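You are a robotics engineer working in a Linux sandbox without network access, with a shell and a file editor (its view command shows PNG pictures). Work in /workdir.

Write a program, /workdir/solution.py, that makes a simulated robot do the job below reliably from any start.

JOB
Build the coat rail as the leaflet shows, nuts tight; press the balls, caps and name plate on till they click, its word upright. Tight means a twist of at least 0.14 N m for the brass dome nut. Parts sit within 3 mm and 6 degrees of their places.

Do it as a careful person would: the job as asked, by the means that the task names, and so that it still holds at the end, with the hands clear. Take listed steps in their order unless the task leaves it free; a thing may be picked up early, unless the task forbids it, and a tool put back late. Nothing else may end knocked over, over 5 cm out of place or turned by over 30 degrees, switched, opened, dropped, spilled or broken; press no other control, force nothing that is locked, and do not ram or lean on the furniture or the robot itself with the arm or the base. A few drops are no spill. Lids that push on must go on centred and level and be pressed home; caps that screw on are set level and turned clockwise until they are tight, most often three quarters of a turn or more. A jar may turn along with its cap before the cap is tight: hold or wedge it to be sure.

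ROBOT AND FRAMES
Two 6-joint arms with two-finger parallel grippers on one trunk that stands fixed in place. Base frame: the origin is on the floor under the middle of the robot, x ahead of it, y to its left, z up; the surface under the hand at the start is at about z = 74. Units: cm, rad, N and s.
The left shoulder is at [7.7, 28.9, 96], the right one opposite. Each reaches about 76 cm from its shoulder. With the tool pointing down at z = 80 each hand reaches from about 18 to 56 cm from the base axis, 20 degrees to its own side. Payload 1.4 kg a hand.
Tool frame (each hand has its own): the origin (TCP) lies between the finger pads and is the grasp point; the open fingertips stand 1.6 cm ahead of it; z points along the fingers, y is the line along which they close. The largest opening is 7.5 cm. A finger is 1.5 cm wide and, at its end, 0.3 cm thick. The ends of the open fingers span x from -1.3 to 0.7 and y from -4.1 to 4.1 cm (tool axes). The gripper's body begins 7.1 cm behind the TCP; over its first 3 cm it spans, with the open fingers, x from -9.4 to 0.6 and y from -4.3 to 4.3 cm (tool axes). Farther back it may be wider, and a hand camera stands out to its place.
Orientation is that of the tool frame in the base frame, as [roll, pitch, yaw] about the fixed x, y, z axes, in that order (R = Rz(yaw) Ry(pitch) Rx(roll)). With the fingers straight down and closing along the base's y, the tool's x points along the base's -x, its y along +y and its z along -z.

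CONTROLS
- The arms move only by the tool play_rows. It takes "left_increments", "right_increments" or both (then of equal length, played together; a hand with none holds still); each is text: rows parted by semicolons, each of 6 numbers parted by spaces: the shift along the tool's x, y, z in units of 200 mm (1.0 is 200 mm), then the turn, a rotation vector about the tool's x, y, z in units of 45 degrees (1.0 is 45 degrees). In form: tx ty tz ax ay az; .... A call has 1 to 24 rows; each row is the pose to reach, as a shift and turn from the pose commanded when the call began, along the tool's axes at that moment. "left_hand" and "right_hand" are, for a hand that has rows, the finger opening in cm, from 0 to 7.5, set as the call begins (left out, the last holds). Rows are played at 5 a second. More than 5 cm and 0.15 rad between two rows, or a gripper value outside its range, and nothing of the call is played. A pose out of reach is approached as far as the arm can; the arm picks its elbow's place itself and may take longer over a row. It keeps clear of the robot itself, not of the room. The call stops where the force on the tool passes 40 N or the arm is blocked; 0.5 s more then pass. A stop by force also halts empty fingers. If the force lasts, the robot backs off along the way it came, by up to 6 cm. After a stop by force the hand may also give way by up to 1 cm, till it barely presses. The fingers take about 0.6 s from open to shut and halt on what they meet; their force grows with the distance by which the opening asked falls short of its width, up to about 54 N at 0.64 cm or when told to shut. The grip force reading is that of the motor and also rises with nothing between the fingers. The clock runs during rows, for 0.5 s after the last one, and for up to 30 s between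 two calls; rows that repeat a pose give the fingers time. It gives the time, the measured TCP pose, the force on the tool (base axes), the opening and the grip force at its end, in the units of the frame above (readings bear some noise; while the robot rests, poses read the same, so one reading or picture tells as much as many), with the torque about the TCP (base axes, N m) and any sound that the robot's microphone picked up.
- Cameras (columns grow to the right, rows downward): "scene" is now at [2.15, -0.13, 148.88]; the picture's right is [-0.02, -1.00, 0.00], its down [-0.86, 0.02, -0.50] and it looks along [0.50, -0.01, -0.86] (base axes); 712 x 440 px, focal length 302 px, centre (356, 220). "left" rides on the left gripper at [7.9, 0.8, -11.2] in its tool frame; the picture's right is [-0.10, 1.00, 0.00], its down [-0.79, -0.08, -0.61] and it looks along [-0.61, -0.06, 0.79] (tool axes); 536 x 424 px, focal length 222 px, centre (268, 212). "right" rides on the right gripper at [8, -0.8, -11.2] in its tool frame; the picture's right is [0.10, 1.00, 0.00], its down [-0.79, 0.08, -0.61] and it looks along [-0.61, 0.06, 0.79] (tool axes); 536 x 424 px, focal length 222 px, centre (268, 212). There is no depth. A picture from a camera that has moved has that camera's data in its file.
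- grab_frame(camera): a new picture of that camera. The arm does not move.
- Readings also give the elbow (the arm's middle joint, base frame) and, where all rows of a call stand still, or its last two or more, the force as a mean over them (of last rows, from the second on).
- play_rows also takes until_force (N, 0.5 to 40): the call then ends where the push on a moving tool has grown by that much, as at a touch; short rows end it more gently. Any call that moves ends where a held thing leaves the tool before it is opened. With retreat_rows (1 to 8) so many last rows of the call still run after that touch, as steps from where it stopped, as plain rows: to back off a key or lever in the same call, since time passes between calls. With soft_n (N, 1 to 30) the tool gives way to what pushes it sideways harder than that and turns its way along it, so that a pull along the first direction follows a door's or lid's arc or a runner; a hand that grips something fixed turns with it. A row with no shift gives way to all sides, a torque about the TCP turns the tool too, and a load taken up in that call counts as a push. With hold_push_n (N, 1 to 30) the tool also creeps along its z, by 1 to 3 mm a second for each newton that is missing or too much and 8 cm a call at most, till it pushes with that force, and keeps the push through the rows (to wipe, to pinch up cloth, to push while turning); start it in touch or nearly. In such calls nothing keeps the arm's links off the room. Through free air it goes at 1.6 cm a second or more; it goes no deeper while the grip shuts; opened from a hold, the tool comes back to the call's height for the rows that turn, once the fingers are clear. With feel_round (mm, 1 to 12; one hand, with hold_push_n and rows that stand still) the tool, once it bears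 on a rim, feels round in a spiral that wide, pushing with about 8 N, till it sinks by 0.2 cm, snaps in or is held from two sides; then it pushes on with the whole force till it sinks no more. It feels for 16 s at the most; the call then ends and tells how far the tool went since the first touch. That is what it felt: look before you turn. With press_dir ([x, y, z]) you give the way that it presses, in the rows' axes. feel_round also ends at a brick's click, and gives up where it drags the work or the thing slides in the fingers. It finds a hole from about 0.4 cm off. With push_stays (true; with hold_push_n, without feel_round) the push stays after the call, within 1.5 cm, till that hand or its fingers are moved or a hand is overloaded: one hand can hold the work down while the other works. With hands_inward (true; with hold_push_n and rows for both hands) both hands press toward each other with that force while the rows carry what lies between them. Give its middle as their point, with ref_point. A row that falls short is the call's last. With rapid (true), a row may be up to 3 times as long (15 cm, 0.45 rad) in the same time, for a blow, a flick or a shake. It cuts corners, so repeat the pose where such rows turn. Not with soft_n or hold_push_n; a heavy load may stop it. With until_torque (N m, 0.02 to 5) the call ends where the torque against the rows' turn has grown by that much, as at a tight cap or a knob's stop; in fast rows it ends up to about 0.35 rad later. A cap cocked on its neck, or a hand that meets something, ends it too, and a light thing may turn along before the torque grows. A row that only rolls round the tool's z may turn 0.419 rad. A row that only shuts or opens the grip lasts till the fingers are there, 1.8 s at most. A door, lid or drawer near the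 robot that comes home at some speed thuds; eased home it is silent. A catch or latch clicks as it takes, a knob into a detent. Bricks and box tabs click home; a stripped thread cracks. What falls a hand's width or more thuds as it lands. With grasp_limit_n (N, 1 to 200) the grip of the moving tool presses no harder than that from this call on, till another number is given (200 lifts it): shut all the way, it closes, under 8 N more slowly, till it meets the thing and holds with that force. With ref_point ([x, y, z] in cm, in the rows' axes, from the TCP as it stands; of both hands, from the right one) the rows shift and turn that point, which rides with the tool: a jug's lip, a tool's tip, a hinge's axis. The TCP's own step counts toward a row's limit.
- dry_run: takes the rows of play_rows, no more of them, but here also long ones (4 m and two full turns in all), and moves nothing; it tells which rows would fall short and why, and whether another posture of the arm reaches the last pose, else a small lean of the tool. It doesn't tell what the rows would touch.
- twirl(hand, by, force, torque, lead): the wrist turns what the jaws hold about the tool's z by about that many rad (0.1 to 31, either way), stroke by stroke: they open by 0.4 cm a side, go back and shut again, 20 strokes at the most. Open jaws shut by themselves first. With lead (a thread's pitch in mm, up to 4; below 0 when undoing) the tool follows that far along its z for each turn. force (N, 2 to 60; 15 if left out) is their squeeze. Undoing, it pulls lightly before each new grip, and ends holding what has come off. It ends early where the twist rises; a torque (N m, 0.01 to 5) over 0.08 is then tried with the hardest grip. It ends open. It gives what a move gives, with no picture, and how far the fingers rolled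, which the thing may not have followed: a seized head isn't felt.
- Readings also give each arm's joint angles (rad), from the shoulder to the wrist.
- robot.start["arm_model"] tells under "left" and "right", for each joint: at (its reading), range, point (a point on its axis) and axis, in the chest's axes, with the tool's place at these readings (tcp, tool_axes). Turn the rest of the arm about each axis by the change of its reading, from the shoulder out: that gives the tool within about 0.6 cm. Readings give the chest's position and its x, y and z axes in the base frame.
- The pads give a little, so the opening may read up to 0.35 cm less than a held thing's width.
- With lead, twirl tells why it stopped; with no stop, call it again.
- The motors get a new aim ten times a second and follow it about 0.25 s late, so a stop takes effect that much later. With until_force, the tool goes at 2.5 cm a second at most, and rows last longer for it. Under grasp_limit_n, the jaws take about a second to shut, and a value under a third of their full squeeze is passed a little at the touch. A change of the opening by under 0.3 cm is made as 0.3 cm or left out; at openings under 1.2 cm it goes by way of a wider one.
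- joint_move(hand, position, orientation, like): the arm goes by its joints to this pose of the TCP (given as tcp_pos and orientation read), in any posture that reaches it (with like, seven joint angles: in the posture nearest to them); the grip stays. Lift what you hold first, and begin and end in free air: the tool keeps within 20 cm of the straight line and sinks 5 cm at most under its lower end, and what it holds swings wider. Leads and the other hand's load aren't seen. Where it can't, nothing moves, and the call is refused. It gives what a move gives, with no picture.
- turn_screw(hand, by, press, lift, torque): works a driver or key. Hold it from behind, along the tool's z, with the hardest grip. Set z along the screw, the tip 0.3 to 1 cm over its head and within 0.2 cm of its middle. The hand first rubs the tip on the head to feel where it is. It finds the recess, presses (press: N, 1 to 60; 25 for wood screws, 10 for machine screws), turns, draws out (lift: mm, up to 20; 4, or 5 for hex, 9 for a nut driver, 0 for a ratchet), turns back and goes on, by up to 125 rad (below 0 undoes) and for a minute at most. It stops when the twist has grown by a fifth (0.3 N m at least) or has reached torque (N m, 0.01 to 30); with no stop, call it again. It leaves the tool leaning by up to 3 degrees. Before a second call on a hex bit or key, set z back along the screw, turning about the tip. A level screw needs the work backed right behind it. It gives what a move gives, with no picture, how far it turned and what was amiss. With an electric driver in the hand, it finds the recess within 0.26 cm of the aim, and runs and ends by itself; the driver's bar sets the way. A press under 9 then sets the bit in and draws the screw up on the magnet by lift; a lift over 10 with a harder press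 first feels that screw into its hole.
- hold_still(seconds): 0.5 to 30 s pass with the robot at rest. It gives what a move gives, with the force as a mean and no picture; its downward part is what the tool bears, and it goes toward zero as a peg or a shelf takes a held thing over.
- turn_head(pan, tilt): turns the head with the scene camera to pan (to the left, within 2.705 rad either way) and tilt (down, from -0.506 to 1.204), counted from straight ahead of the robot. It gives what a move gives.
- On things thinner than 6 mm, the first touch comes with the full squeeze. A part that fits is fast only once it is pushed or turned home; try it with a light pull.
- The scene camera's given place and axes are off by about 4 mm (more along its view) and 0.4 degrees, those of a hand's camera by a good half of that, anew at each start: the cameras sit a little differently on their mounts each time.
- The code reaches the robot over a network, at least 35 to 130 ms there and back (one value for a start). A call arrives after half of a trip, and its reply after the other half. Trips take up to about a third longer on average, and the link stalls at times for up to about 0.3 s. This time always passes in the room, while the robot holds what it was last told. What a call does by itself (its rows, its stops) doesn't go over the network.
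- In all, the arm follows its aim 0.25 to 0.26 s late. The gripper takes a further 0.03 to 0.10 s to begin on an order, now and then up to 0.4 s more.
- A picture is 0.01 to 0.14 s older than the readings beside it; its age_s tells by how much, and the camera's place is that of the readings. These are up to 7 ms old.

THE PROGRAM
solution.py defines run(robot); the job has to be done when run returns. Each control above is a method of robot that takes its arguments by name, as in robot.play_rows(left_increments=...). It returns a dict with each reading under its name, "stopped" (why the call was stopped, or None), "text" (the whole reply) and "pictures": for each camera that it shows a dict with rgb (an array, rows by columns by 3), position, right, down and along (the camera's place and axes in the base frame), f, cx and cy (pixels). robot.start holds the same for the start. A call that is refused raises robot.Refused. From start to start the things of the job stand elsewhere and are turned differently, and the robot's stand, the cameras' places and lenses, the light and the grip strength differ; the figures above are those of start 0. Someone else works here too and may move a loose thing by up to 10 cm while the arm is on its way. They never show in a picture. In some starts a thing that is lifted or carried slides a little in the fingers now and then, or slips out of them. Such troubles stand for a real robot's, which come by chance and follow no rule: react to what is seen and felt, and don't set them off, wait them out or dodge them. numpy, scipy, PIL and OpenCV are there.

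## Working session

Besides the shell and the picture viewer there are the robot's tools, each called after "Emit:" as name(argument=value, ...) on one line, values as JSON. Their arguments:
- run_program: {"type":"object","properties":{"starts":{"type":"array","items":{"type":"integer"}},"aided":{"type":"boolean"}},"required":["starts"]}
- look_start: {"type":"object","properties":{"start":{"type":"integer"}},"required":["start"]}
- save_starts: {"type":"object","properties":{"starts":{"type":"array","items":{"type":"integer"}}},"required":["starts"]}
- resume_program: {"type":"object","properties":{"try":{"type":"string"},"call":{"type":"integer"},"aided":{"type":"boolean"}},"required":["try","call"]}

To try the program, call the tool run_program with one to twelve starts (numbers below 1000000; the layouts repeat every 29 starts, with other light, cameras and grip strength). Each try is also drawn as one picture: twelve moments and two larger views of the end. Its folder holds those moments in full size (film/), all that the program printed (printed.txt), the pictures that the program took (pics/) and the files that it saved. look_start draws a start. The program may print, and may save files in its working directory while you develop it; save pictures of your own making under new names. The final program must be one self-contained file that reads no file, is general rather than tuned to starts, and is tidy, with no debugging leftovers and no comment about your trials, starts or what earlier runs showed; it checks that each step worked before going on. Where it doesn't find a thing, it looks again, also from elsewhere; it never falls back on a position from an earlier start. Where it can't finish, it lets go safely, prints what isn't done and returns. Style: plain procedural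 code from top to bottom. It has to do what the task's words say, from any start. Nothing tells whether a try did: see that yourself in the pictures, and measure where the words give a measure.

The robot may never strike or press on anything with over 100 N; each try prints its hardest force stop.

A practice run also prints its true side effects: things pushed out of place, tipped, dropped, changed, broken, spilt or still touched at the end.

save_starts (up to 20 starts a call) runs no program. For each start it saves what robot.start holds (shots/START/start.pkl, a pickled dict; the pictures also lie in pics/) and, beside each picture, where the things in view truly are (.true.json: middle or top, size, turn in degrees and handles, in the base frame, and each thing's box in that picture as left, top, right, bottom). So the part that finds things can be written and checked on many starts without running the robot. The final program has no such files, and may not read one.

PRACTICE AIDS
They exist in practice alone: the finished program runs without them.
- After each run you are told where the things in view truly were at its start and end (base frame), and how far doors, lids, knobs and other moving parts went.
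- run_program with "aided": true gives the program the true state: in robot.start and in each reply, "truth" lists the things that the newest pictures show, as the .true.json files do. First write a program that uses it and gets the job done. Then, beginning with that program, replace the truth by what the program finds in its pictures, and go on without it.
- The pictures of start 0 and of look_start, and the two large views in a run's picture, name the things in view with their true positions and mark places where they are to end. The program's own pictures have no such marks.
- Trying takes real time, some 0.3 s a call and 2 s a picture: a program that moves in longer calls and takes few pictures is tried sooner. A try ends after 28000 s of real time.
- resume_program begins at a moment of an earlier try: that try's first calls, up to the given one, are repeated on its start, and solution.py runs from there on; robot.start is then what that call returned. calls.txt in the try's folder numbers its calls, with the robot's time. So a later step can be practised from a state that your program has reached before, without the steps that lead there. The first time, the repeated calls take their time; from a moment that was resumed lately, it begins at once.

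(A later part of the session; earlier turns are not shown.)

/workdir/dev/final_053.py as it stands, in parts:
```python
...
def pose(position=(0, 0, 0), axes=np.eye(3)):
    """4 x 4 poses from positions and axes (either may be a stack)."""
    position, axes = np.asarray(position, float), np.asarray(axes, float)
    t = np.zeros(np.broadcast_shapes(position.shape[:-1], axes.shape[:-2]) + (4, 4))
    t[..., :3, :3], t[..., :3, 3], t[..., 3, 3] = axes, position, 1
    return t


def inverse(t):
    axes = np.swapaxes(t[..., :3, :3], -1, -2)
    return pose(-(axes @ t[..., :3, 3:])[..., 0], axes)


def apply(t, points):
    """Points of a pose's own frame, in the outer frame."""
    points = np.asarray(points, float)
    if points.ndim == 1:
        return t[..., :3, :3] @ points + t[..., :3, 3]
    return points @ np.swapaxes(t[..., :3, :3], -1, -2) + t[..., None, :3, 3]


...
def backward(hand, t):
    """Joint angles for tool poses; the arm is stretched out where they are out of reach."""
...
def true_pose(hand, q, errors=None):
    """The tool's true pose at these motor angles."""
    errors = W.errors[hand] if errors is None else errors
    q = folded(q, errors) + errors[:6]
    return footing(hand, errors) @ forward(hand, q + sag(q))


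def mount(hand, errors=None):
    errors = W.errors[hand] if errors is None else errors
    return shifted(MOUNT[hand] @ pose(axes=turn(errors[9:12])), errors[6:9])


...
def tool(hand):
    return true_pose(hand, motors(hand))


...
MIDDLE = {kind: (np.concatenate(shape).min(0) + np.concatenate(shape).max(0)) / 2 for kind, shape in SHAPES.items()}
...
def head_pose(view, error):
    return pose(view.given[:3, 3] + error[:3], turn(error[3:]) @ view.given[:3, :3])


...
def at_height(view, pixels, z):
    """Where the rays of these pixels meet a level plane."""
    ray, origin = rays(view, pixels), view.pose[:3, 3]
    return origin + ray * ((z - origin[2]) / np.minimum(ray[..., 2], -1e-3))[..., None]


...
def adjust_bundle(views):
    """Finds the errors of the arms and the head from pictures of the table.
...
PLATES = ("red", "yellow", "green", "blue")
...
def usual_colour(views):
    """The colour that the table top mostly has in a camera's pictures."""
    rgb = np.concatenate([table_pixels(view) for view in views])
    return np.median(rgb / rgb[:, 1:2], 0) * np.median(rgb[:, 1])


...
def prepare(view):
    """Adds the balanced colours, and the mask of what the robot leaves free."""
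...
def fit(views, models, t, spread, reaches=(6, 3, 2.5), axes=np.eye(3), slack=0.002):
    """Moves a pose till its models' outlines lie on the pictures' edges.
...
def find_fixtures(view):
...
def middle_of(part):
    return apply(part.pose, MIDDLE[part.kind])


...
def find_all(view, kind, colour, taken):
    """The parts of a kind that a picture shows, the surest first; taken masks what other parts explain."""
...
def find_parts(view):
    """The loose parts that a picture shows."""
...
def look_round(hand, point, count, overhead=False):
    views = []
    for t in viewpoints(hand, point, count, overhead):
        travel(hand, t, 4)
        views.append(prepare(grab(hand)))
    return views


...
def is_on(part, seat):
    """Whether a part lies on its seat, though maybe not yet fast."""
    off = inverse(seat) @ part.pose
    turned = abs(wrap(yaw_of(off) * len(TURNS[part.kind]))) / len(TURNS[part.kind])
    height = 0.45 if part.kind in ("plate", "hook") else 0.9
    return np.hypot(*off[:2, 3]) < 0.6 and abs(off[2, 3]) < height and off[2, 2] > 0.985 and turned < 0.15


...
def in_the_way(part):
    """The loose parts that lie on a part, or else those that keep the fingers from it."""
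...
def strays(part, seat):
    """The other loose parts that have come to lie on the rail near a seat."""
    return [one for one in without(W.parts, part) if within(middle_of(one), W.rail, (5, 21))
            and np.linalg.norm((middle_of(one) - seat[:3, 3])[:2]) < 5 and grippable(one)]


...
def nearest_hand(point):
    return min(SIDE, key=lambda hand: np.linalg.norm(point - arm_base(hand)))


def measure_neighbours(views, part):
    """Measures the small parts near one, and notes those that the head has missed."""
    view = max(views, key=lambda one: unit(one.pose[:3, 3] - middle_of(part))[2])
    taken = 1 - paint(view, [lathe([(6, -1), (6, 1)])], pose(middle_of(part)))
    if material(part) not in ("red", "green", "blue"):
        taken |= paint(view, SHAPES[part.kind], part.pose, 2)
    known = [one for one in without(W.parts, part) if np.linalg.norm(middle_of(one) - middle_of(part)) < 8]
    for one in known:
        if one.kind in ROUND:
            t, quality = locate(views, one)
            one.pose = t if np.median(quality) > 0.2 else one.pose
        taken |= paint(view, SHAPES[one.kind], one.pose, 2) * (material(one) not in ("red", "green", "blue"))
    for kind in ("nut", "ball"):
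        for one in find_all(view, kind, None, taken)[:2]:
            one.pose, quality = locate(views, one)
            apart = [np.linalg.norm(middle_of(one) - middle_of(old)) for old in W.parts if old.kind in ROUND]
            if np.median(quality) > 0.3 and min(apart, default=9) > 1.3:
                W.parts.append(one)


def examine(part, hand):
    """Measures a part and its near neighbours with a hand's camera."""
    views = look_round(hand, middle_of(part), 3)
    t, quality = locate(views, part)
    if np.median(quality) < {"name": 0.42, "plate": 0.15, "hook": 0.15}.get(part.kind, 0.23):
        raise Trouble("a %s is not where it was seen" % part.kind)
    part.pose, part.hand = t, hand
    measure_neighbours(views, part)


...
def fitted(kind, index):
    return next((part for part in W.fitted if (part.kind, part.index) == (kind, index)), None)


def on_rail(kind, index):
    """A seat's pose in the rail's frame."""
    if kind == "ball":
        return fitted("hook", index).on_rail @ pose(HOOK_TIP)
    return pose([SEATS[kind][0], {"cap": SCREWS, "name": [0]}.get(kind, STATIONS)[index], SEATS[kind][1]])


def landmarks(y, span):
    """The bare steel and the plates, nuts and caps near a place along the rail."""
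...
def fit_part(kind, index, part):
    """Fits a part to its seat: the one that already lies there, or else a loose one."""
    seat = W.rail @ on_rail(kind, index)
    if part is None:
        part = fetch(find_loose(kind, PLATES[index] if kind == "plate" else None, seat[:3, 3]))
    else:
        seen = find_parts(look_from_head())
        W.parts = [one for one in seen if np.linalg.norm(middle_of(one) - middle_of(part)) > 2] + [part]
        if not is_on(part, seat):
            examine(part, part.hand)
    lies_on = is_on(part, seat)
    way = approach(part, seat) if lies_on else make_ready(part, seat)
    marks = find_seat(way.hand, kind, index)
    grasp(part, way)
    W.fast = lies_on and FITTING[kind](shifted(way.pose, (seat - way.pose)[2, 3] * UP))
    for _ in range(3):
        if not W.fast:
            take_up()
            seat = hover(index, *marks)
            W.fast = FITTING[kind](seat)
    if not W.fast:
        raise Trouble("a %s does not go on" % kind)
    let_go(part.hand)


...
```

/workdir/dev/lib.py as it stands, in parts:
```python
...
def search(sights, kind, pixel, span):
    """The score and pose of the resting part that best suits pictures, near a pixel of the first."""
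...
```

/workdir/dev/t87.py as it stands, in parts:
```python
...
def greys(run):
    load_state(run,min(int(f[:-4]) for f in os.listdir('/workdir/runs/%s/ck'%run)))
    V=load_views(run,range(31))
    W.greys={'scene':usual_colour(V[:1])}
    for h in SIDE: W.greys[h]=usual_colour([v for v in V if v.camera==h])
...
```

```bash
cd /workdir; cat > /tmp/head.py <<'EOF'
import glob, json, os, sys, importlib.util
import numpy as np, cv2
from PIL import Image
from types import SimpleNamespace
spec=importlib.util.spec_from_file_location('S',sys.argv[3] if len(sys.argv)>3 else '/workdir/dev/final_053.py'); S=importlib.util.module_from_spec(spec); spec.loader.exec_module(S)
W=S.W; np.set_printoptions(precision=2,suppress=True,linewidth=200)
def num(p): return int(os.path.basename(p).split('_')[0])
def load(p):
    j=json.load(open(p)); rgb=np.array(Image.open(p[:-5]+'.png').convert('RGB'))
    v=SimpleNamespace(camera='scene',rgb=rgb,f=j['f'],swivel=0.0,centre=np.array([j['cx'],j['cy']])-0.5,arms=[])
    v.pose=v.given=S.pose(j['position'],S.Rotation.from_matrix(np.c_[j['right'],j['down'],j['along']]).as_matrix())
    return v
d=sys.argv[1]
ps=[p for p in sorted(glob.glob(d+'/pics/*_scene.json'),key=num) if num(p)>0]
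W.greys={};W.fitted=[];W.mirages=[];W.parts=[]
v=load(ps[0]); W.greys['scene']=S.usual_colour([v]); S.find_fixtures(S.prepare(v))
print('rail',W.rail[:3,3],'rack',W.rack[:3,3])
for spec in sys.argv[2].split(','):
    n,k=map(int,spec.split(':'))
    W.fitted=[SimpleNamespace(kind='plate',colour=S.PLATES[i],index=i,on_rail=S.on_rail('plate',i),pose=W.rail@S.on_rail('plate',i)) for i in range(k)]
    v=S.prepare(load(ps[n]))
    parts=S.find_parts(v)
    print(n,'parts',[(S.middle_of(p).round(1).tolist(),round(float(p.score),2)) for p in parts if p.kind=='nut'])
    print('   all',[(S.middle_of(p).round(1).tolist(),round(float(p.score),2)) for p in S.find_all(v,'nut',None,np.zeros(v.free.shape,np.uint8))])
EOF
python3 /tmp/head.py runs/054_start624 3:0,4:1,7:4,8:4,12:4,18:4; python3 /tmp/head.py runs/054_start634 1:0,2:1,7:4; sed -n 1,40p <(grep -n "" runs/054_start624/calls.txt | sed -n 205,262p | cut -d: -f2) | tr '\n' ';'
```

```text
rail [44.4 19.9 76.6] rack [25.71 27.67 74.6 ]
3 parts [([57.9, -17.2, 74.8], 0.96), ([28.2, 61.8, 74.8], 0.75), ([38.8, -19.4, 75.8], 0.67), ([22.2, 90.3, 74.8], 0.57), ([26.7, 14.5, 75.4], 0.55)]
   all [([57.9, -17.2, 74.8], 0.96), ([28.2, 61.8, 74.8], 0.75), ([27.0, 39.7, 75.4], 0.68), ([38.8, -19.4, 75.8], 0.67), ([22.5, 39.3, 75.4], 0.63), ([23.4, 37.1, 75.4], 0.59), ([22.2, 90.3, 74.8], 0.57), ([26.7, 14.5, 75.4], 0.55), ([28.0, 37.6, 75.4], 0.5), ([24.7, 39.4, 75.4], 0.48), ([29.3, 39.9, 75.4], 0.47), ([26.0, 22.8, 75.4], 0.44), ([25.8, 37.5, 75.4], 0.36)]
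4 parts [([57.9, -17.2, 74.8], 0.95), ([28.2, 62.0, 74.8], 0.74), ([38.9, -19.4, 75.8], 0.7), ([27.1, 14.4, 75.4], 0.53)]
   all [([57.9, -17.2, 74.8], 0.95), ([28.2, 62.0, 74.8], 0.74), ([38.9, -19.4, 75.8], 0.7), ([22.5, 39.0, 75.4], 0.65), ([26.5, 37.3, 75.4], 0.64), ([29.0, 37.7, 75.4], 0.59), ([24.1, 37.5, 75.4], 0.52), ([38.0, 32.6, 75.4], 0.51), ([25.7, 39.4, 75.4], 0.49), ([21.9, 90.1, 74.8], 0.46), ([24.6, 14.5, 75.4], 0.42), ([28.2, 39.4, 75.4], 0.41), ([21.9, 36.4, 75.4], 0.4), ([23.6, 39.6, 75.4], 0.39)]
7 parts [([57.9, -17.2, 74.8], 0.98), ([28.2, 61.8, 74.8], 0.72), ([38.8, -19.4, 75.8], 0.7), ([38.9, -1.6, 75.4], 0.46)]
   all [([57.9, -17.2, 74.8], 0.98), ([28.2, 61.8, 74.8], 0.72), ([38.8, -19.4, 75.8], 0.7), ([38.9, -1.6, 75.4], 0.46), ([44.9, 16.3, 77.4], 0.38), ([22.1, 89.9, 74.8], 0.38)]
8 parts [([57.9, -17.2, 74.8], 0.94), ([28.2, 61.8, 74.8], 0.72), ([38.8, -19.4, 75.8], 0.7), ([22.2, 90.8, 74.8], 0.44)]
   all [([57.9, -17.2, 74.8], 0.94), ([28.2, 61.8, 74.8], 0.72), ([38.8, -19.4, 75.8], 0.7), ([22.2, 90.8, 74.8], 0.44)]
12 parts [([57.9, -17.2, 74.8], 0.95), ([28.2, 62.0, 74.8], 0.72), ([38.8, -19.4, 75.8], 0.7), ([21.9, 90.4, 74.8], 0.41)]
   all [([57.9, -17.2, 74.8], 0.95), ([28.2, 62.0, 74.8], 0.72), ([38.8, -19.4, 75.8], 0.7), ([21.9, 90.4, 74.8], 0.41), ([46.2, 16.3, 77.4], 0.4), ([38.3, 32.6, 75.4], 0.37), ([38.8, -1.6, 74.8], 0.36)]
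18 parts [([57.9, -17.2, 74.8], 0.96), ([28.2, 61.8, 74.8], 0.73), ([39.0, -19.4, 75.8], 0.64), ([22.2, 90.7, 74.8], 0.46)]
   all [([57.9, -17.2, 74.8], 0.96), ([28.2, 61.8, 74.8], 0.73), ([39.0, -19.4, 75.8], 0.64), ([22.2, 90.7, 74.8], 0.46), ([38.6, -1.1, 74.8], 0.4), ([50.8, -21.6, 75.8], 0.4), ([51.2, -12.1, 75.8], 0.38), ([44.9, -13.5, 75.8], 0.37), ([38.6, 7.5, 75.4], 0.36)]
rail [54.27 19.52 76.6 ] rack [37.89 32.01 74.6 ]
1 parts [([55.5, -31.1, 74.8], 0.99), ([68.3, -14.0, 74.8], 0.97), ([44.0, -29.8, 74.8], 0.96), ([36.4, 18.9, 75.4], 0.44)]
   all [([55.5, -31.1, 74.8], 0.99), ([68.3, -14.0, 74.8], 0.97), ([44.0, -29.8, 74.8], 0.96), ([41.6, 44.0, 75.4], 0.65), ([36.1, 42.5, 75.4], 0.63), ([38.3, 43.9, 75.4], 0.53), ([42.0, 41.7, 75.4], 0.53), ([39.6, 42.2, 75.4], 0.52), ([36.4, 18.9, 75.4], 0.44), ([36.2, 44.1, 75.4], 0.43), ([40.3, 28.5, 75.4], 0.36)]
2 parts [([55.5, -31.1, 74.8], 0.99), ([68.4, -14.0, 74.8], 0.96), ([44.0, -29.8, 74.8], 0.96), ([60.9, 35.4, 75.4], 0.45)]
   all [([55.5, -31.1, 74.8], 0.99), ([68.4, -14.0, 74.8], 0.96), ([44.0, -29.8, 74.8], 0.96), ([41.3, 43.9, 75.4], 0.81), ([36.1, 42.4, 75.4], 0.63), ([36.8, 45.1, 75.4], 0.61), ([42.0, 41.7, 75.4], 0.57), ([39.5, 41.9, 75.4], 0.53), ([38.7, 44.0, 75.4], 0.51), ([60.9, 35.4, 75.4], 0.45), ([35.1, 19.2, 75.4], 0.41), ([48.0, -0.4, 74.8], 0.39), ([37.4, 18.7, 75.4], 0.36), ([37.2, 40.6, 75.4], 0.36)]
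7 parts [([55.4, -31.0, 74.8], 0.97), ([44.0, -29.8, 74.8], 0.96), ([68.4, -14.0, 74.8], 0.94), ([61.0, 35.5, 75.4], 0.37)]
   all [([55.4, -31.0, 74.8], 0.97), ([44.0, -29.8, 74.8], 0.96), ([68.4, -14.0, 74.8], 0.94), ([61.0, 35.5, 75.4], 0.37)]
205 356.5 s play_rows;206 357.9 s play_rows;207 357.9 s grab_frame;208 360.7 s play_rows;209 362.1 s play_rows;210 362.8 s play_rows;211 362.9 s grab_frame;212 363.7 s play_rows;213 363.7 s grab_frame;214 364.5 s play_rows;215 364.5 s grab_frame;216 365.3 s play_rows;217 365.4 s grab_frame;218 366.2 s play_rows;219 366.9 s play_rows;220 367.7 s play_rows;221 368.4 s play_rows;222 369.2 s play_rows;223 369.9 s play_rows;224 370.7 s play_rows;225 371.4 s play_rows;226 372.2 s play_rows;227 372.9 s play_rows;228 373.7 s play_rows;229 375.5 s play_rows;230 377.1 s play_rows;231 379.2 s play_rows;232 379.3 s grab_frame;233 381.5 s play_rows;234 381.5 s grab_frame;235 383.9 s play_rows;236 383.9 s grab_frame;237 388.0 s play_rows;238 388.0 s grab_frame;239 401.8 s play_rows;240 401.8 s grab_frame;241 404.4 s play_rows;242 404.4 s grab_frame;243 408.6 s play_rows;244 408.7 s grab_frame;
```

```bash
cd /workdir; nproc; sed -n 98,232p solution.py; for r in 045 046 047 048 049 050 051; do n=$(ls -d runs/${r}_* | wc -l); echo -n "$r n=$n start $(stat -c %y $(ls -d runs/${r}_*|head -1)/solution.py | cut -c12-16): "; for d in runs/${r}_*; do echo -n "$(stat -c %y $d/film.png | cut -c12-16)/$(stat -c %y $d | cut -c12-16)($(tail -1 $d/calls.txt | cut -d' ' -f1)) "; done; echo; done
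```

```text
2
# Joints: azimuth, shoulder, elbow, wrist pitch, wrist lean, wrist roll.

UPPER_ARM, FOREARM, WRIST, HAND = 26.4, np.array([-6, 0, 24.5]), 7.4, np.array([4.4, 0, 16.63])
STRAIGHT = np.arctan2(-FOREARM[0], FOREARM[2])
LOWEST = np.array([-2.4, -0.7, 0.52, -1.5, -1.2, -2.0])
HIGHEST = np.array([2.4, 1.9, 2.5, 1.5, 1.2, 2.0])
STIFFNESS = np.array([330, 380, 250, 15, 12.5, 10])
# Where a hand's camera sits in the tool frame, before calibration.
MOUNT = {"left": pose([7.95, 0.78, -11.21], turn([-0.4965, -0.548, 1.6012])),
         "right": pose([7.95, -0.78, -11.21], turn([-0.533, -0.4838, 1.415]))}


def arm_base(hand):
    return np.array([6.0, 30.0 * SIDE[hand], 96.0])


def outness(points):
    """How far points lie from the axis of the nearer arm."""
    return np.hypot(points[..., 0] - 6, np.abs(points[..., 1]) - 30)


def forward(hand, q):
    axes = rot(2, q[..., 0])
    p = arm_base(hand) + axes @ [2.0, 0, 0]
    for joint, link in ((1, UPPER_ARM * UP), (2, FOREARM), (3, WRIST * UP)):
        axes = axes @ rot(1, q[..., joint])
        p = p + axes @ link
    axes = axes @ rot(0, q[..., 4]) @ rot(2, q[..., 5])
    return pose(p + axes @ HAND, axes)


def backward(hand, t):
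    """Joint angles for tool poses; the arm is stretched out where they are out of reach."""
    w = apply(t, -HAND) - arm_base(hand)
    azimuth = np.arctan2(w[..., 1], w[..., 0])
    m = rot(2, -azimuth) @ t[..., :3, :3]
    pitch = np.arctan2(m[..., 0, 2], m[..., 2, 2]) % (2 * np.pi)
    x = np.hypot(w[..., 0], w[..., 1]) - 2 - WRIST * np.sin(pitch)
    z = w[..., 2] - WRIST * np.cos(pitch)
    fore = np.linalg.norm(FOREARM)
    cosine = (x * x + z * z - UPPER_ARM ** 2 - fore ** 2) / (2 * UPPER_ARM * fore)
    bend = np.arccos(np.clip(cosine, -1, 1))
    shoulder = np.arctan2(x, z) - np.arctan2(fore * np.sin(bend), UPPER_ARM + fore * np.cos(bend))
    elbow = bend + STRAIGHT
    return np.stack([azimuth, shoulder, elbow, pitch - shoulder - elbow,
                     -np.arcsin(np.clip(m[..., 1, 2], -1, 1)),
                     np.arctan2(m[..., 1, 0], m[..., 1, 1])], -1)


def sag(q):
    """How far the links hang beyond their motors under their own weight."""
    upper, fore, wrist = np.moveaxis(np.cumsum(q[..., 1:4], -1), -1, 0)
    ahead = (rot(1, wrist) @ rot(0, q[..., 4]))[..., 2]
    load4 = 0.73 * np.sin(wrist) + 0.71 * ahead[..., 0]
    load3 = load4 + 4.57 * np.sin(fore) - 1.12 * np.cos(fore)
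    load = np.stack([0 * upper, load3 + 7.75 * np.sin(upper), load3, load4,
                     -0.71 * ahead[..., 1] * np.cos(wrist), 0 * upper], -1)
    return np.radians(load * [0, 0.04, 0.045, 0.31, 0.57, 0]
                      + np.tanh(20 * load) * [0, 0.18, 0.08, 0.105, 0.055, 0])


def offset(errors):
    """How far an arm seems shifted as a whole.

    An arm's errors are 6 joint offsets, the shift and turn of its camera, and
    the shift and tilt of its base.  The readings make up for the shift that
    the joint offsets give the tool in a middling posture."""
    made_up = [[0, 8, 30.4, 24, 0, 0], [-36, 0, 0, 0, 16.6, -4.4], [0, 34, 20, -4.4, 0, 0]] @ errors[:6]
    return made_up + errors[12:15] + [0.15, 0, -0.13]


def footing(hand, errors):
    tilt = rot(0, errors[15]) @ rot(1, errors[16] - 0.012)
    return pose(arm_base(hand) + offset(errors), tilt) @ pose(-arm_base(hand))


def fold_limits(q, errors):
    """The squared offset along an arm, in its lengths, and the least fold of the elbow that still adds to its reach.

    A fold is the squared sine of half the elbow's bend."""
    x, y, _ = offset(errors)
    along = np.abs(x * np.cos(q[..., 0]) + y * np.sin(q[..., 0])) / 51.6
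    return along ** 2, np.maximum(1.41 * along, 0.012)


def folded(q, errors, undo=False):
    """Joint angles with the elbow bent by what the offset takes from the reach, the more so the straighter it is."""
    lack, least = fold_limits(q, errors)
    bend = q[..., 2] - STRAIGHT
    fold = np.sin(bend / 2) ** 2
    if undo:
        root = np.sqrt(np.maximum((fold + lack) ** 2 - 4 * lack, 0))
        fold = np.maximum((fold + lack + root) / 2 * (bend > 0), least)
    else:
        fold = fold + lack / np.maximum(fold, least) - lack
    return q + (2 * np.arcsin(np.sqrt(np.minimum(fold, 1))) - bend)[..., None] * [0, -0.49, 1, -0.51, 0, 0]


def true_pose(hand, q, errors=None):
    """The tool's true pose at these motor angles."""
    errors = W.errors[hand] if errors is None else errors
    q = folded(q, errors) + errors[:6]
    return footing(hand, errors) @ forward(hand, q + sag(q))


def mount(hand, errors=None):
    errors = W.errors[hand] if errors is None else errors
    return shifted(MOUNT[hand] @ pose(axes=turn(errors[9:12])), errors[6:9])


def motors_for(hand, t):
    """Motor angles for true tool poses; where those are too far, the arm reaches toward them as far as it can."""
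    errors = W.errors[hand]
    q = backward(hand, inverse(footing(hand, errors)) @ t)
    return folded(q - sag(q) - errors[:6], errors, undo=True)


def joint_room(hand, q):
    """The least distance of the joints from their ends; below 0 is out of reach."""
    straightest = STRAIGHT + 2 * np.arcsin(np.sqrt(fold_limits(q, W.errors[hand])[1]))
    return np.minimum(np.minimum(q - LOWEST, HIGHEST - q).min(-1), q[..., 2] - straightest - 1e-3)


def read_pose(hand):
    axes = Rotation.from_euler("xyz", W.reply[hand + "_orientation"]).as_matrix()
    return pose(W.reply[hand + "_tcp_pos"], axes)


def motors(hand):
    return backward(hand, read_pose(hand))


def tool(hand):
    return true_pose(hand, motors(hand))

045 n=0 start : /() 
046 n=0 start : /() 
047 n=0 start : /() 
048 n=12 start 20:47: 00:00/21:49(1497) 00:00/22:46(2563) 00:00/21:57(1655) 00:00/21:56(1693) 00:00/21:50(1494) 00:00/21:51(1571) 00:00/21:50(1526) 00:00/22:48(2677) 00:00/21:50(1568) 00:00/23:05(2883) 00:00/21:52(1689) 00:00/21:46(1433) 
049 n=12 start 23:17: 00:00/00:35(1618) 00:00/00:25(1578) 00:00/01:25(2354) 00:00/01:01(2331) 00:00/00:28(1583) 00:00/00:26(1531) 00:00/00:23(1430) 00:00/01:19(2496) 00:00/00:24(1469) 00:00/00:24(1560) 00:00/01:25(2485) 00:00/01:37(2793) 
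050 n=10 start 01:43: 00:00/02:04(633) 00:00/02:05(663) 00:00/02:02(607) 00:00/02:03(613) 00:00/02:03(625) 00:00/02:11(890) 00:00/02:06(660) 00:00/02:05(650) 00:00/02:05(689) 00:00/02:17(992) 
051 n=12 start 02:20: 00:00/04:28(2648) 00:00/03:35(1623) 00:00/03:33(1626) 00:00/03:47(1850) 00:00/03:25(1501) 00:00/03:40(1717) 00:00/03:24(1427) 00:00/03:42(1901) 00:00/04:08(2264) 00:00/03:45(1978) 00:00/03:34(1603) 00:00/03:17(1361) ls: cannot access 'runs/045_*': No such file or directory
ls: cannot access 'runs/045_*': No such file or directory
stat: cannot statx '/solution.py': No such file or directory
stat: cannot statx 'runs/045_*/film.png': No such file or directory
stat: cannot statx 'runs/045_*': No such file or directory
tail: cannot open 'runs/045_*/calls.txt' for reading: No such file or directory
ls: cannot access 'runs/046_*': No such file or directory
ls: cannot access 'runs/046_*': No such file or directory
stat: cannot statx '/solution.py': No such file or directory
stat: cannot statx 'runs/046_*/film.png': No such file or directory
stat: cannot statx 'runs/046_*': No such file or directory
tail: cannot open 'runs/046_*/calls.txt' for reading: No such file or directory
ls: cannot access 'runs/047_*': No such file or directory
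ls: cannot access 'runs/047_*': No such file or directory
stat: cannot statx '/solution.py': No such file or directory
stat: cannot statx 'runs/047_*/film.png': No such file or directory
stat: cannot statx 'runs/047_*': No such file or directory
tail: cannot open 'runs/047_*/calls.txt' for reading: No such file or directory
```

```bash
cd /workdir; cat > /tmp/rep.py <<'EOF'
import glob, json, os, sys, importlib.util, pickle, time
import numpy as np, cv2
from PIL import Image
from types import SimpleNamespace
def module(path):
    spec=importlib.util.spec_from_file_location('S',path); S=importlib.util.module_from_spec(spec); spec.loader.exec_module(S); return S
np.set_printoptions(precision=2,suppress=True,linewidth=200)
def num(p): return int(os.path.basename(p).split('_')[0])
def load(S,p,gap=4.0):
    W=S.W
    j=json.load(open(p)); rgb=np.array(Image.open(p[:-5]+'.png').convert('RGB'))
    cam=os.path.basename(p)[:-5].split('_')[1]
    v=SimpleNamespace(camera=cam,rgb=rgb,f=j['f'],swivel=0.0,centre=np.array([j['cx'],j['cy']])-0.5,n=num(p))
    g=S.pose(j['position'],S.Rotation.from_matrix(np.c_[j['right'],j['down'],j['along']]).as_matrix())
    if cam=='scene':
        v.given=g; v.pose=S.head_pose(v,W.head_error); v.arms=[]
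    else:
        v.q=S.backward(cam,g@S.inverse(W.given[cam])); v.gap=gap
        v.tool=S.true_pose(cam,v.q); v.pose=v.tool@S.mount(cam)
    return v
def pics(d): return [p for p in sorted(glob.glob(d+'/pics/*.json'),key=num) if num(p)>0]
def setup(S,d):
    W=S.W; f='/tmp/cal_%s.pkl'%os.path.basename(d)
    if os.path.exists(f): vars(W).update(pickle.load(open(f,'rb'))); return
    W.errors={h:np.zeros(17) for h in S.SIDE}; W.head_error=np.zeros(6); W.greys={}
    W.parts,W.fitted,W.held,W.mirages=[],[],None,[]; W.rng,W.whim=np.random.default_rng(0),0.0
    W.given=dict(S.MOUNT)
    ps=pics(d); k=[i for i,p in enumerate(ps) if 'scene' in p]
    v=load(S,ps[0]); W.greys['scene']=S.usual_colour([v]); S.find_fixtures(S.prepare(v))
    views=[v]+[load(S,p,7.5) for p in ps[1:k[1]]]
    ok=S.adjust_bundle(views); S.find_fixtures(views[0])
    for h in S.SIDE: W.greys[h]=S.usual_colour([x for x in views if x.camera==h])
    near=[S.prepare(x) for x in views[1::2]]
    W.rail,q=S.fit(near,S.landmarks(0,30),W.rail,[0.5,0.5,0.15,1e-3,1e-3,0.02],(10,6,4,2.5),slack=5e-4)
    print('bundle',ok,len(views),W.rail[:3,3],q)
    pickle.dump(dict(vars(W)),open(f,'wb'))
if __name__=='__main__':
    S=module('/workdir/dev/final_053.py'); W=S.W; d=sys.argv[1]; setup(S,d)
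    ps=pics(d); k=[i for i,p in enumerate(ps) if 'scene' in p]; i=k[int(sys.argv[2])]
    W.parts=S.find_parts(S.prepare(load(S,ps[i])))
    part=[p for p in W.parts if p.colour=='red'][0]
    views=[S.prepare(load(S,p)) for p in ps[i+1:i+4]]
    part.pose,q=S.locate(views,part); print('plate',S.middle_of(part),q)
    loc=S.locate; fa=S.find_all
    def locate(v,p):
        t,q=loc(v,p); print('  locate',p.kind,S.middle_of(p),'score %.2f'%p.score,'->',S.apply(t,S.MIDDLE[p.kind]),q); return t,q
    S.locate=locate
    S.measure_neighbours(views,part); print('way',[(p.kind,S.middle_of(p)) for p in S.in_the_way(part)])
    for p in ps[i+4:i+10]:
        v=load(S,p); print(os.path.basename(p),S.at_height(v,v.centre+[0,-100],76))
EOF
(time python3 /tmp/rep.py runs/054_start624 3) > /tmp/o1 2>&1 & (python3 /tmp/rep.py runs/054_start634 1) > /tmp/o2 2>&1; wait; cat /tmp/o1 /tmp/o2
```

```text
bundle True 65 [44.09 19.95 76.68] [0.49 0.63 0.5  0.38 0.46 0.52 0.56 0.58 0.31 0.38 0.51 0.12 0.48 0.46 0.51 0.51 0.53 0.61 0.53 0.43 0.47 0.52 0.58 0.58 0.46 0.43 0.51 0.45 0.38 0.46 0.49 0.57]
plate [25.3  24.12 75.79] [0.61 0.4  0.35]
  locate nut [26.06 21.79 75.45] score 0.79 -> [25.4  22.42 76.75] [0.28 0.45 0.28]
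  locate nut [22.73 19.82 75.45] score 0.47 -> [23.08 20.87 75.37] [0.05 0.03 0.33]
way []
228_left.json [39.49 31.17 76.  ]
230_left.json [49.88 37.13 76.  ]
232_left.json [50.56 35.64 76.  ]
235_left.json [20.63 24.33 76.  ]
240_left.json [20.79 24.42 76.  ]
244_left.json [40.01 34.8  76.  ]

real	0m34.699s
user	0m33.928s
sys	0m2.196s
bundle True 31 [53.99 19.95 76.67] [0.46 0.52 0.49 0.45 0.45 0.5  0.5  0.57 0.36 0.49 0.44 0.46 0.47 0.47 0.49]
plate [37.07 28.58 75.68] [0.54 0.44 0.31]
  locate nut [40.59 28.39 75.45] score 0.86 -> [39.35 27.77 76.74] [0.28 0.31 0.29]
  locate nut [38.77 23.88 75.45] score 0.42 -> [39.29 24.01 74.89] [0.21 0.08 0.11]
way []
096_left.json [52.56 33.37 76.  ]
099_left.json [69.05 38.76 76.  ]
101_left.json [52.66 39.8  76.  ]
103_left.json [32.92 29.68 76.  ]
109_left.json [33.08 29.76 76.  ]
113_left.json [50.98 35.17 76.  ]
```

```bash
cd /workdir; cat > /tmp/st.py <<'EOF'
import glob,re,numpy as np
rows=[];ex=[]
for f in sorted(glob.glob('runs/0[34][0-9]_start*/log.txt')+glob.glob('runs/05*_start*/log.txt')):
    if int(f[5:8])<36: continue
    for l in open(f):
        m=re.search(r'neighbour (nut|ball) \[([^\]]*)\] ([\d.]+) \[([^\]]*)\]',l)
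        if m: rows.append((f[5:-8],m[1],m[2],float(m[3]),np.median([float(x) for x in m[4].split()])))
        m=re.search(r'examine \w+ nut \[([^\]]*)\] -> \[([^\]]*)\].*\[([^\]]*)\]',l)
        if m: ex.append((f[5:-8],m[1],m[2],np.median([float(x) for x in m[3].split()])))
print(len(rows),len(ex))
for k in ('nut','ball'):
    a=np.array([(r[3],r[4]) for r in rows if r[1]==k])
    print(k); print(np.histogram2d(a[:,0],a[:,1],[[.35,.5,.6,.65,.7,.75,.8,.9,1.1],[0,.1,.14,.17,.2,.23,.26,.3,.4,1]])[0].astype(int))
for r in rows:
    if r[3]>0.65 and 0.14<r[4]<=0.3: print(r)
print(np.histogram([e[3] for e in ex],[0,.1,.14,.17,.2,.23,.26,.3,.4,1])[0])
for e in ex:
    if 0.14<e[3]<0.27: print(e)
EOF
python3 /tmp/st.py
```

```text
631 706
nut
[[306  88  15  16   0   0   0   4   4]
 [ 38  15   1   1   0   0   0   1   2]
 [  5   2   0   0   0   0   0   0   1]
 [  1   1   0   1   0   0   0   0   0]
 [  0   0   0   0   0   0   0   0   2]
 [  0   0   0   0   0   0   0   0   0]
 [  0   0   0   0   0   0   0   0   1]
 [  1   0   0   0   0   0   0   2   0]]
ball
[[65 15 13  8  4  1  1  1  1]
 [ 4  1  1  1  0  0  0  0  0]
 [ 1  0  0  0  0  0  0  0  1]
 [ 2  0  0  1  1  0  0  0  0]
 [ 0  0  0  0  1  0  0  0  0]
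 [ 0  0  0  0  0  0  0  0  0]
 [ 0  0  0  0  0  0  0  0  0]
 [ 0  0  0  0  0  0  0  0  0]]
('043_start203', 'ball', '38.202 -4.719 74.636', 0.653, np.float64(0.213))
('049_start298', 'ball', '68.663  5.043 74.673', 0.679, np.float64(0.189))
('050_start299', 'ball', ' 47.63  -13.571  75.117', 0.702, np.float64(0.206))
[166  38   9   2   1   0   3  20 467]
('037_start16', '30.566 15.392 76.78 ', '30.838 15.253 77.844', np.float64(0.177))
('038_start121', '48.965 -6.962 75.45 ', '50.041 -7.178 74.123', np.float64(0.166))
('038_start121', '50.064 15.902 75.45 ', '50.311 14.968 73.706', np.float64(0.143))
('038_start121', '49.791 14.233 75.45 ', '50.149 12.951 74.069', np.float64(0.161))
('038_start141', '39.795 27.997 76.717', '39.784 28.08  76.677', np.float64(0.266))
('043_start205', '49.478 17.201 75.45 ', '50.155 18.262 74.149', np.float64(0.162))
('043_start210', '48.336  2.386 75.45 ', '49.644  2.74  74.408', np.float64(0.142))
('043_start210', '67.585  7.28  74.85 ', '67.588  6.508 76.409', np.float64(0.151))
('043_start210', '76.201  1.406 74.85 ', '75.129  1.069 73.849', np.float64(0.159))
('043_start210', '53.256 -2.457 75.75 ', '52.882 -2.076 74.746', np.float64(0.149))
('043_start210', '49.831 18.366 75.45 ', '49.703 18.265 76.181', np.float64(0.195))
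('043_start210', '38.061  9.07  75.45 ', '38.042  9.288 75.165', np.float64(0.157))
('049_start306', '30.615 15.31  76.825', '30.694 15.49  76.836', np.float64(0.215))
```

```bash
cd /workdir; python3 - <<'EOF'
s=open('dev/final_053.py').read()
def rep(a,b):
    global s
    assert s.count(a)==1,a
    s=s.replace(a,b)
rep('''    for kind in ("nut", "ball"):
        for one in find_all(view, kind, None, taken)[:2]:''','''    # A nut mirrors the plate that it stands on, and then fits less well.
    for kind, least in (("nut", 0.2), ("ball", 0.3)):
        for one in find_all(view, kind, None, taken)[:2]:''')
rep('''if np.median(quality) > 0.3 and min(apart, default=9) > 1.3:''','''if np.median(quality) > least and min(apart, default=9) > 1.3:''')
rep('''{"name": 0.42, "plate": 0.15, "hook": 0.15}.get(part.kind, 0.23)''','''{"name": 0.42, "plate": 0.15, "hook": 0.15, "nut": 0.2}.get(part.kind, 0.23)''')
rep('''    lies_on = is_on(part, seat)
    way = approach''','''    lies_on = is_on(part, seat)
    if kind == "hook" and W.whim and not lies_on:
        # The head may miss a nut or a ball that lies on the plate.
        measure_neighbours(look_round(nearest_hand(seat[:3, 3]), seat[:3, 3], 3), fitted("plate", index))
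    way = approach''')
s=s.replace("    # A nut mirrors the plate that it stands on, and then fits less well.\n","    # A shiny nut shows a weaker outline against a plate than against the table.\n")
open('dev/final_055.py','w').write(s)
EOF
diff dev/final_053.py dev/final_055.py
cat > /tmp/rep2.py <<'EOF'
import sys; sys.path.insert(0,'/tmp')
from rep import *
S=module('/workdir/dev/final_055.py'); W=S.W; d=sys.argv[1]; setup(S,d)
ps=pics(d); k=[i for i,p in enumerate(ps) if 'scene' in p]
loc=S.locate
def locate(v,p):
    t,q=loc(v,p); print('     locate',p.kind,'score %.2f'%p.score,'->',S.apply(t,S.MIDDLE[p.kind]),q); return t,q
S.locate=locate
def plate(i): return SimpleNamespace(kind='plate',colour=S.PLATES[i],index=i,on_rail=S.on_rail('plate',i),pose=W.rail@S.on_rail('plate',i))
for spec in sys.argv[2].split(','):
    n,idx,nf=map(int,spec.split(':')); i=k[n]
    W.fitted=[plate(j) for j in range(nf)]
    W.parts=S.find_parts(S.prepare(load(S,ps[i]))); old=list(W.parts)
    views=[S.prepare(load(S,p)) for p in ps[i-3:i]]
    print(d[-3:],n,'plate',idx,[v.camera for v in views],flush=True)
    S.measure_neighbours(views,W.fitted[idx])
    seat=W.rail@S.on_rail('hook',idx)
    print('   new',[(p.kind,S.middle_of(p)) for p in W.parts if not any(p is o for o in old)],'strays',[(p.kind,S.middle_of(p)) for p in S.strays(None,seat)])
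EOF
sed -i 's/final_053/final_055/' /tmp/rep.py
(python3 /tmp/rep.py runs/054_start624 3 | head -4; python3 /tmp/rep2.py runs/054_start624 4:0:1,5:1:2,6:2:3,7:3:4,8:0:4,9:0:4,10:0:4,12:0:4,15:0:4,18:0:4) > /tmp/o1 2>&1 & (python3 /tmp/rep.py runs/054_start634 1 | head -4;  python3 /tmp/rep2.py runs/054_start634 2:0:1,5:1:2,6:2:3,7:3:4; python3 /tmp/rep2.py runs/054_start626 2:0:1,3:1:2,4:2:3,5:3:4) > /tmp/o2 2>&1; wait; cat /tmp/o1 /tmp/o2
```

```text
1828c1828,1829
<     for kind in ("nut", "ball"):
---
>     # A shiny nut shows a weaker outline against a plate than against the table.
>     for kind, least in (("nut", 0.2), ("ball", 0.3)):
1832c1833
<             if np.median(quality) > 0.3 and min(apart, default=9) > 1.3:
---
>             if np.median(quality) > least and min(apart, default=9) > 1.3:
1840c1841
<     if np.median(quality) < {"name": 0.42, "plate": 0.15, "hook": 0.15}.get(part.kind, 0.23):
---
>     if np.median(quality) < {"name": 0.42, "plate": 0.15, "hook": 0.15, "nut": 0.2}.get(part.kind, 0.23):
2387a2389,2391
>     if kind == "hook" and W.whim and not lies_on:
>         # The head may miss a nut or a ball that lies on the plate.
>         measure_neighbours(look_round(nearest_hand(seat[:3, 3]), seat[:3, 3], 3), fitted("plate", index))
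plate [25.3  24.12 75.79] [0.61 0.4  0.35]
  locate nut [26.06 21.79 75.45] score 0.79 -> [25.4  22.42 76.75] [0.28 0.45 0.28]
  locate nut [22.73 19.82 75.45] score 0.47 -> [23.08 20.87 75.37] [0.05 0.03 0.33]
way [('nut', array([25.4 , 22.42, 76.75]))]
624 4 plate 0 ['left', 'left', 'left']
     locate nut score 0.93 -> [44.75 33.63 77.85] [0.34 0.33 0.38]
   new [('nut', array([44.75, 33.63, 77.85]))] strays [('nut', array([44.75, 33.63, 77.85]))]
624 5 plate 1 ['left', 'left', 'left']
   new [] strays []
624 6 plate 2 ['left', 'left', 'left']
   new [] strays []
624 7 plate 3 ['left', 'left', 'left']
   new [] strays []
624 8 plate 0 ['left', 'left', 'left']
     locate nut score 0.88 -> [44.92 33.5  77.73] [0.36 0.21 0.24]
     locate nut score 0.36 -> [50.08 38.42 74.68] [0.08 0.06 0.08]
   new [('nut', array([44.92, 33.5 , 77.73]))] strays [('nut', array([44.92, 33.5 , 77.73]))]
624 9 plate 0 ['left', 'left', 'left']
     locate nut score 0.92 -> [44.63 33.57 77.95] [0.37 0.35 0.33]
     locate nut score 0.37 -> [50.21 37.75 74.64] [0.11 0.11 0.12]
     locate ball score 0.35 -> [43.09 35.02 76.61] [0.08 0.06 0.14]
   new [('nut', array([44.63, 33.57, 77.95]))] strays [('nut', array([44.63, 33.57, 77.95]))]
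624 10 plate 0 ['left', 'left', 'left']
     locate nut score 0.85 -> [44.72 33.57 77.87] [0.31 0.31 0.45]
     locate nut score 0.37 -> [50.13 31.86 73.71] [0.06 0.02 0.16]
     locate ball score 0.36 -> [43.66 33.72 77.66] [0.1  0.09 0.14]
   new [('nut', array([44.72, 33.57, 77.87]))] strays [('nut', array([44.72, 33.57, 77.87]))]
624 12 plate 0 ['left', 'left', 'left']
     locate nut score 1.00 -> [44.7  33.44 77.91] [0.44 0.33 0.24]
     locate ball score 0.38 -> [43.27 38.91 77.3 ] [0.18 0.09 0.01]
   new [('nut', array([44.7 , 33.44, 77.91]))] strays [('nut', array([44.7 , 33.44, 77.91]))]
624 15 plate 0 ['left', 'left', 'left']
     locate nut score 0.99 -> [45.08 33.4  77.97] [0.23 0.26 0.22]
     locate nut score 0.38 -> [50.2  31.87 72.94] [0.19 0.31 0.03]
   new [('nut', array([45.08, 33.4 , 77.97]))] strays [('nut', array([45.08, 33.4 , 77.97]))]
624 18 plate 0 ['left', 'left', 'left']
     locate nut score 0.95 -> [44.97 33.32 77.91] [0.38 0.38 0.37]
   new [('nut', array([44.97, 33.32, 77.91]))] strays [('nut', array([44.97, 33.32, 77.91]))]
plate [37.07 28.58 75.68] [0.54 0.44 0.31]
  locate nut [40.59 28.39 75.45] score 0.86 -> [39.35 27.77 76.74] [0.28 0.31 0.29]
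  locate nut [38.77 23.88 75.45] score 0.42 -> [39.29 24.01 74.89] [0.21 0.08 0.11]
way [('nut', array([39.35, 27.77, 76.74]))]
634 2 plate 0 ['left', 'left', 'left']
     locate nut score 0.44 -> [60.64 34.69 73.99] [0.28 0.03 0.06]
     locate nut score 0.94 -> [57.09 33.98 77.82] [0.28 0.37 0.36]
   new [('nut', array([57.09, 33.98, 77.82]))] strays [('nut', array([57.09, 33.98, 77.82]))]
634 5 plate 1 ['left', 'left', 'left']
   new [] strays []
634 6 plate 2 ['left', 'left', 'left']
     locate nut score 0.43 -> [59.5  13.07 76.18] [0.01 0.01 0.18]
     locate nut score 0.40 -> [59.42 14.97 77.17] [0.04 0.06 0.11]
     locate ball score 0.39 -> [54.53 19.13 76.9 ] [0.16 0.06 0.16]
   new [] strays []
634 7 plate 3 ['left', 'left', 'left']
   new [] strays []
bundle True 33 [49.15 15.09 76.66] [0.5  0.56 0.5  0.53 0.54 0.51 0.5  0.6  0.51 0.53 0.55 0.4  0.53 0.46 0.49 0.51]
626 2 plate 0 ['left', 'left', 'left']
   new [] strays []
626 3 plate 1 ['left', 'left', 'left']
     locate ball score 0.41 -> [48.66 16.01 77.37] [0.06 0.12 0.15]
   new [] strays []
626 4 plate 2 ['left', 'left', 'left']
   new [] strays []
626 5 plate 3 ['left', 'left', 'left']
   new [] strays []
```

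```bash
cd /workdir; cp dev/final_055.py solution.py; python3 -m py_compile solution.py && python3 -c "import solution; print('imports')"; python3 - <<'EOF'
import glob,os,collections
T=collections.defaultdict(list)
for d in sorted(glob.glob('runs/04[89]_*')+glob.glob('runs/05[134]_*')):
    s=int(d.split('start')[1]); T[s%29].append('%d:%dmin'%(s,(os.stat(d).st_mtime-os.stat(d+'/solution.py').st_mtime)/60))
for k in sorted(T): print(k,638+k,T[k])
print(sorted(int(d.split('start')[1]) for d in glob.glob('runs/*start*'))[-3:])
EOF
```

```text
imports
0 638 ['609:85min']
1 639 ['291:78min', '610:74min']
2 640 ['524:61min', '611:57min']
3 641 ['612:69min']
4 642 ['613:68min']
5 643 ['614:65min']
6 644 ['615:64min']
7 645 ['210:62min', '500:67min', '616:69min']
8 646 ['298:67min', '617:67min']
9 647 ['531:119min', '560:136min', '299:126min', '328:127min', '618:125min']
10 648 ['300:102min', '619:95min']
11 649 ['620:71min']
12 650 ['621:62min']
13 651 ['535:62min', '622:72min']
14 652 ['623:68min']
15 653 ['305:71min', '624:122min']
16 654 ['567:65min', '306:68min', '625:61min']
17 655 ['307:65min', '626:57min']
18 656 ['627:62min']
19 657 ['512:62min', '628:62min']
20 658 ['223:118min', '310:122min', '339:138min', '600:128min', '629:126min']
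21 659 ['601:74min', '630:63min']
22 660 ['225:69min', '602:73min', '631:68min']
23 661 ['313:65min', '603:87min', '632:60min']
24 662 ['517:63min', '575:58min', '314:66min', '604:65min', '633:59min']
25 663 ['605:79min', '634:75min']
26 664 ['606:63min', '635:58min']
27 665 ['607:81min']
28 666 ['608:107min']
[633, 634, 635]
```

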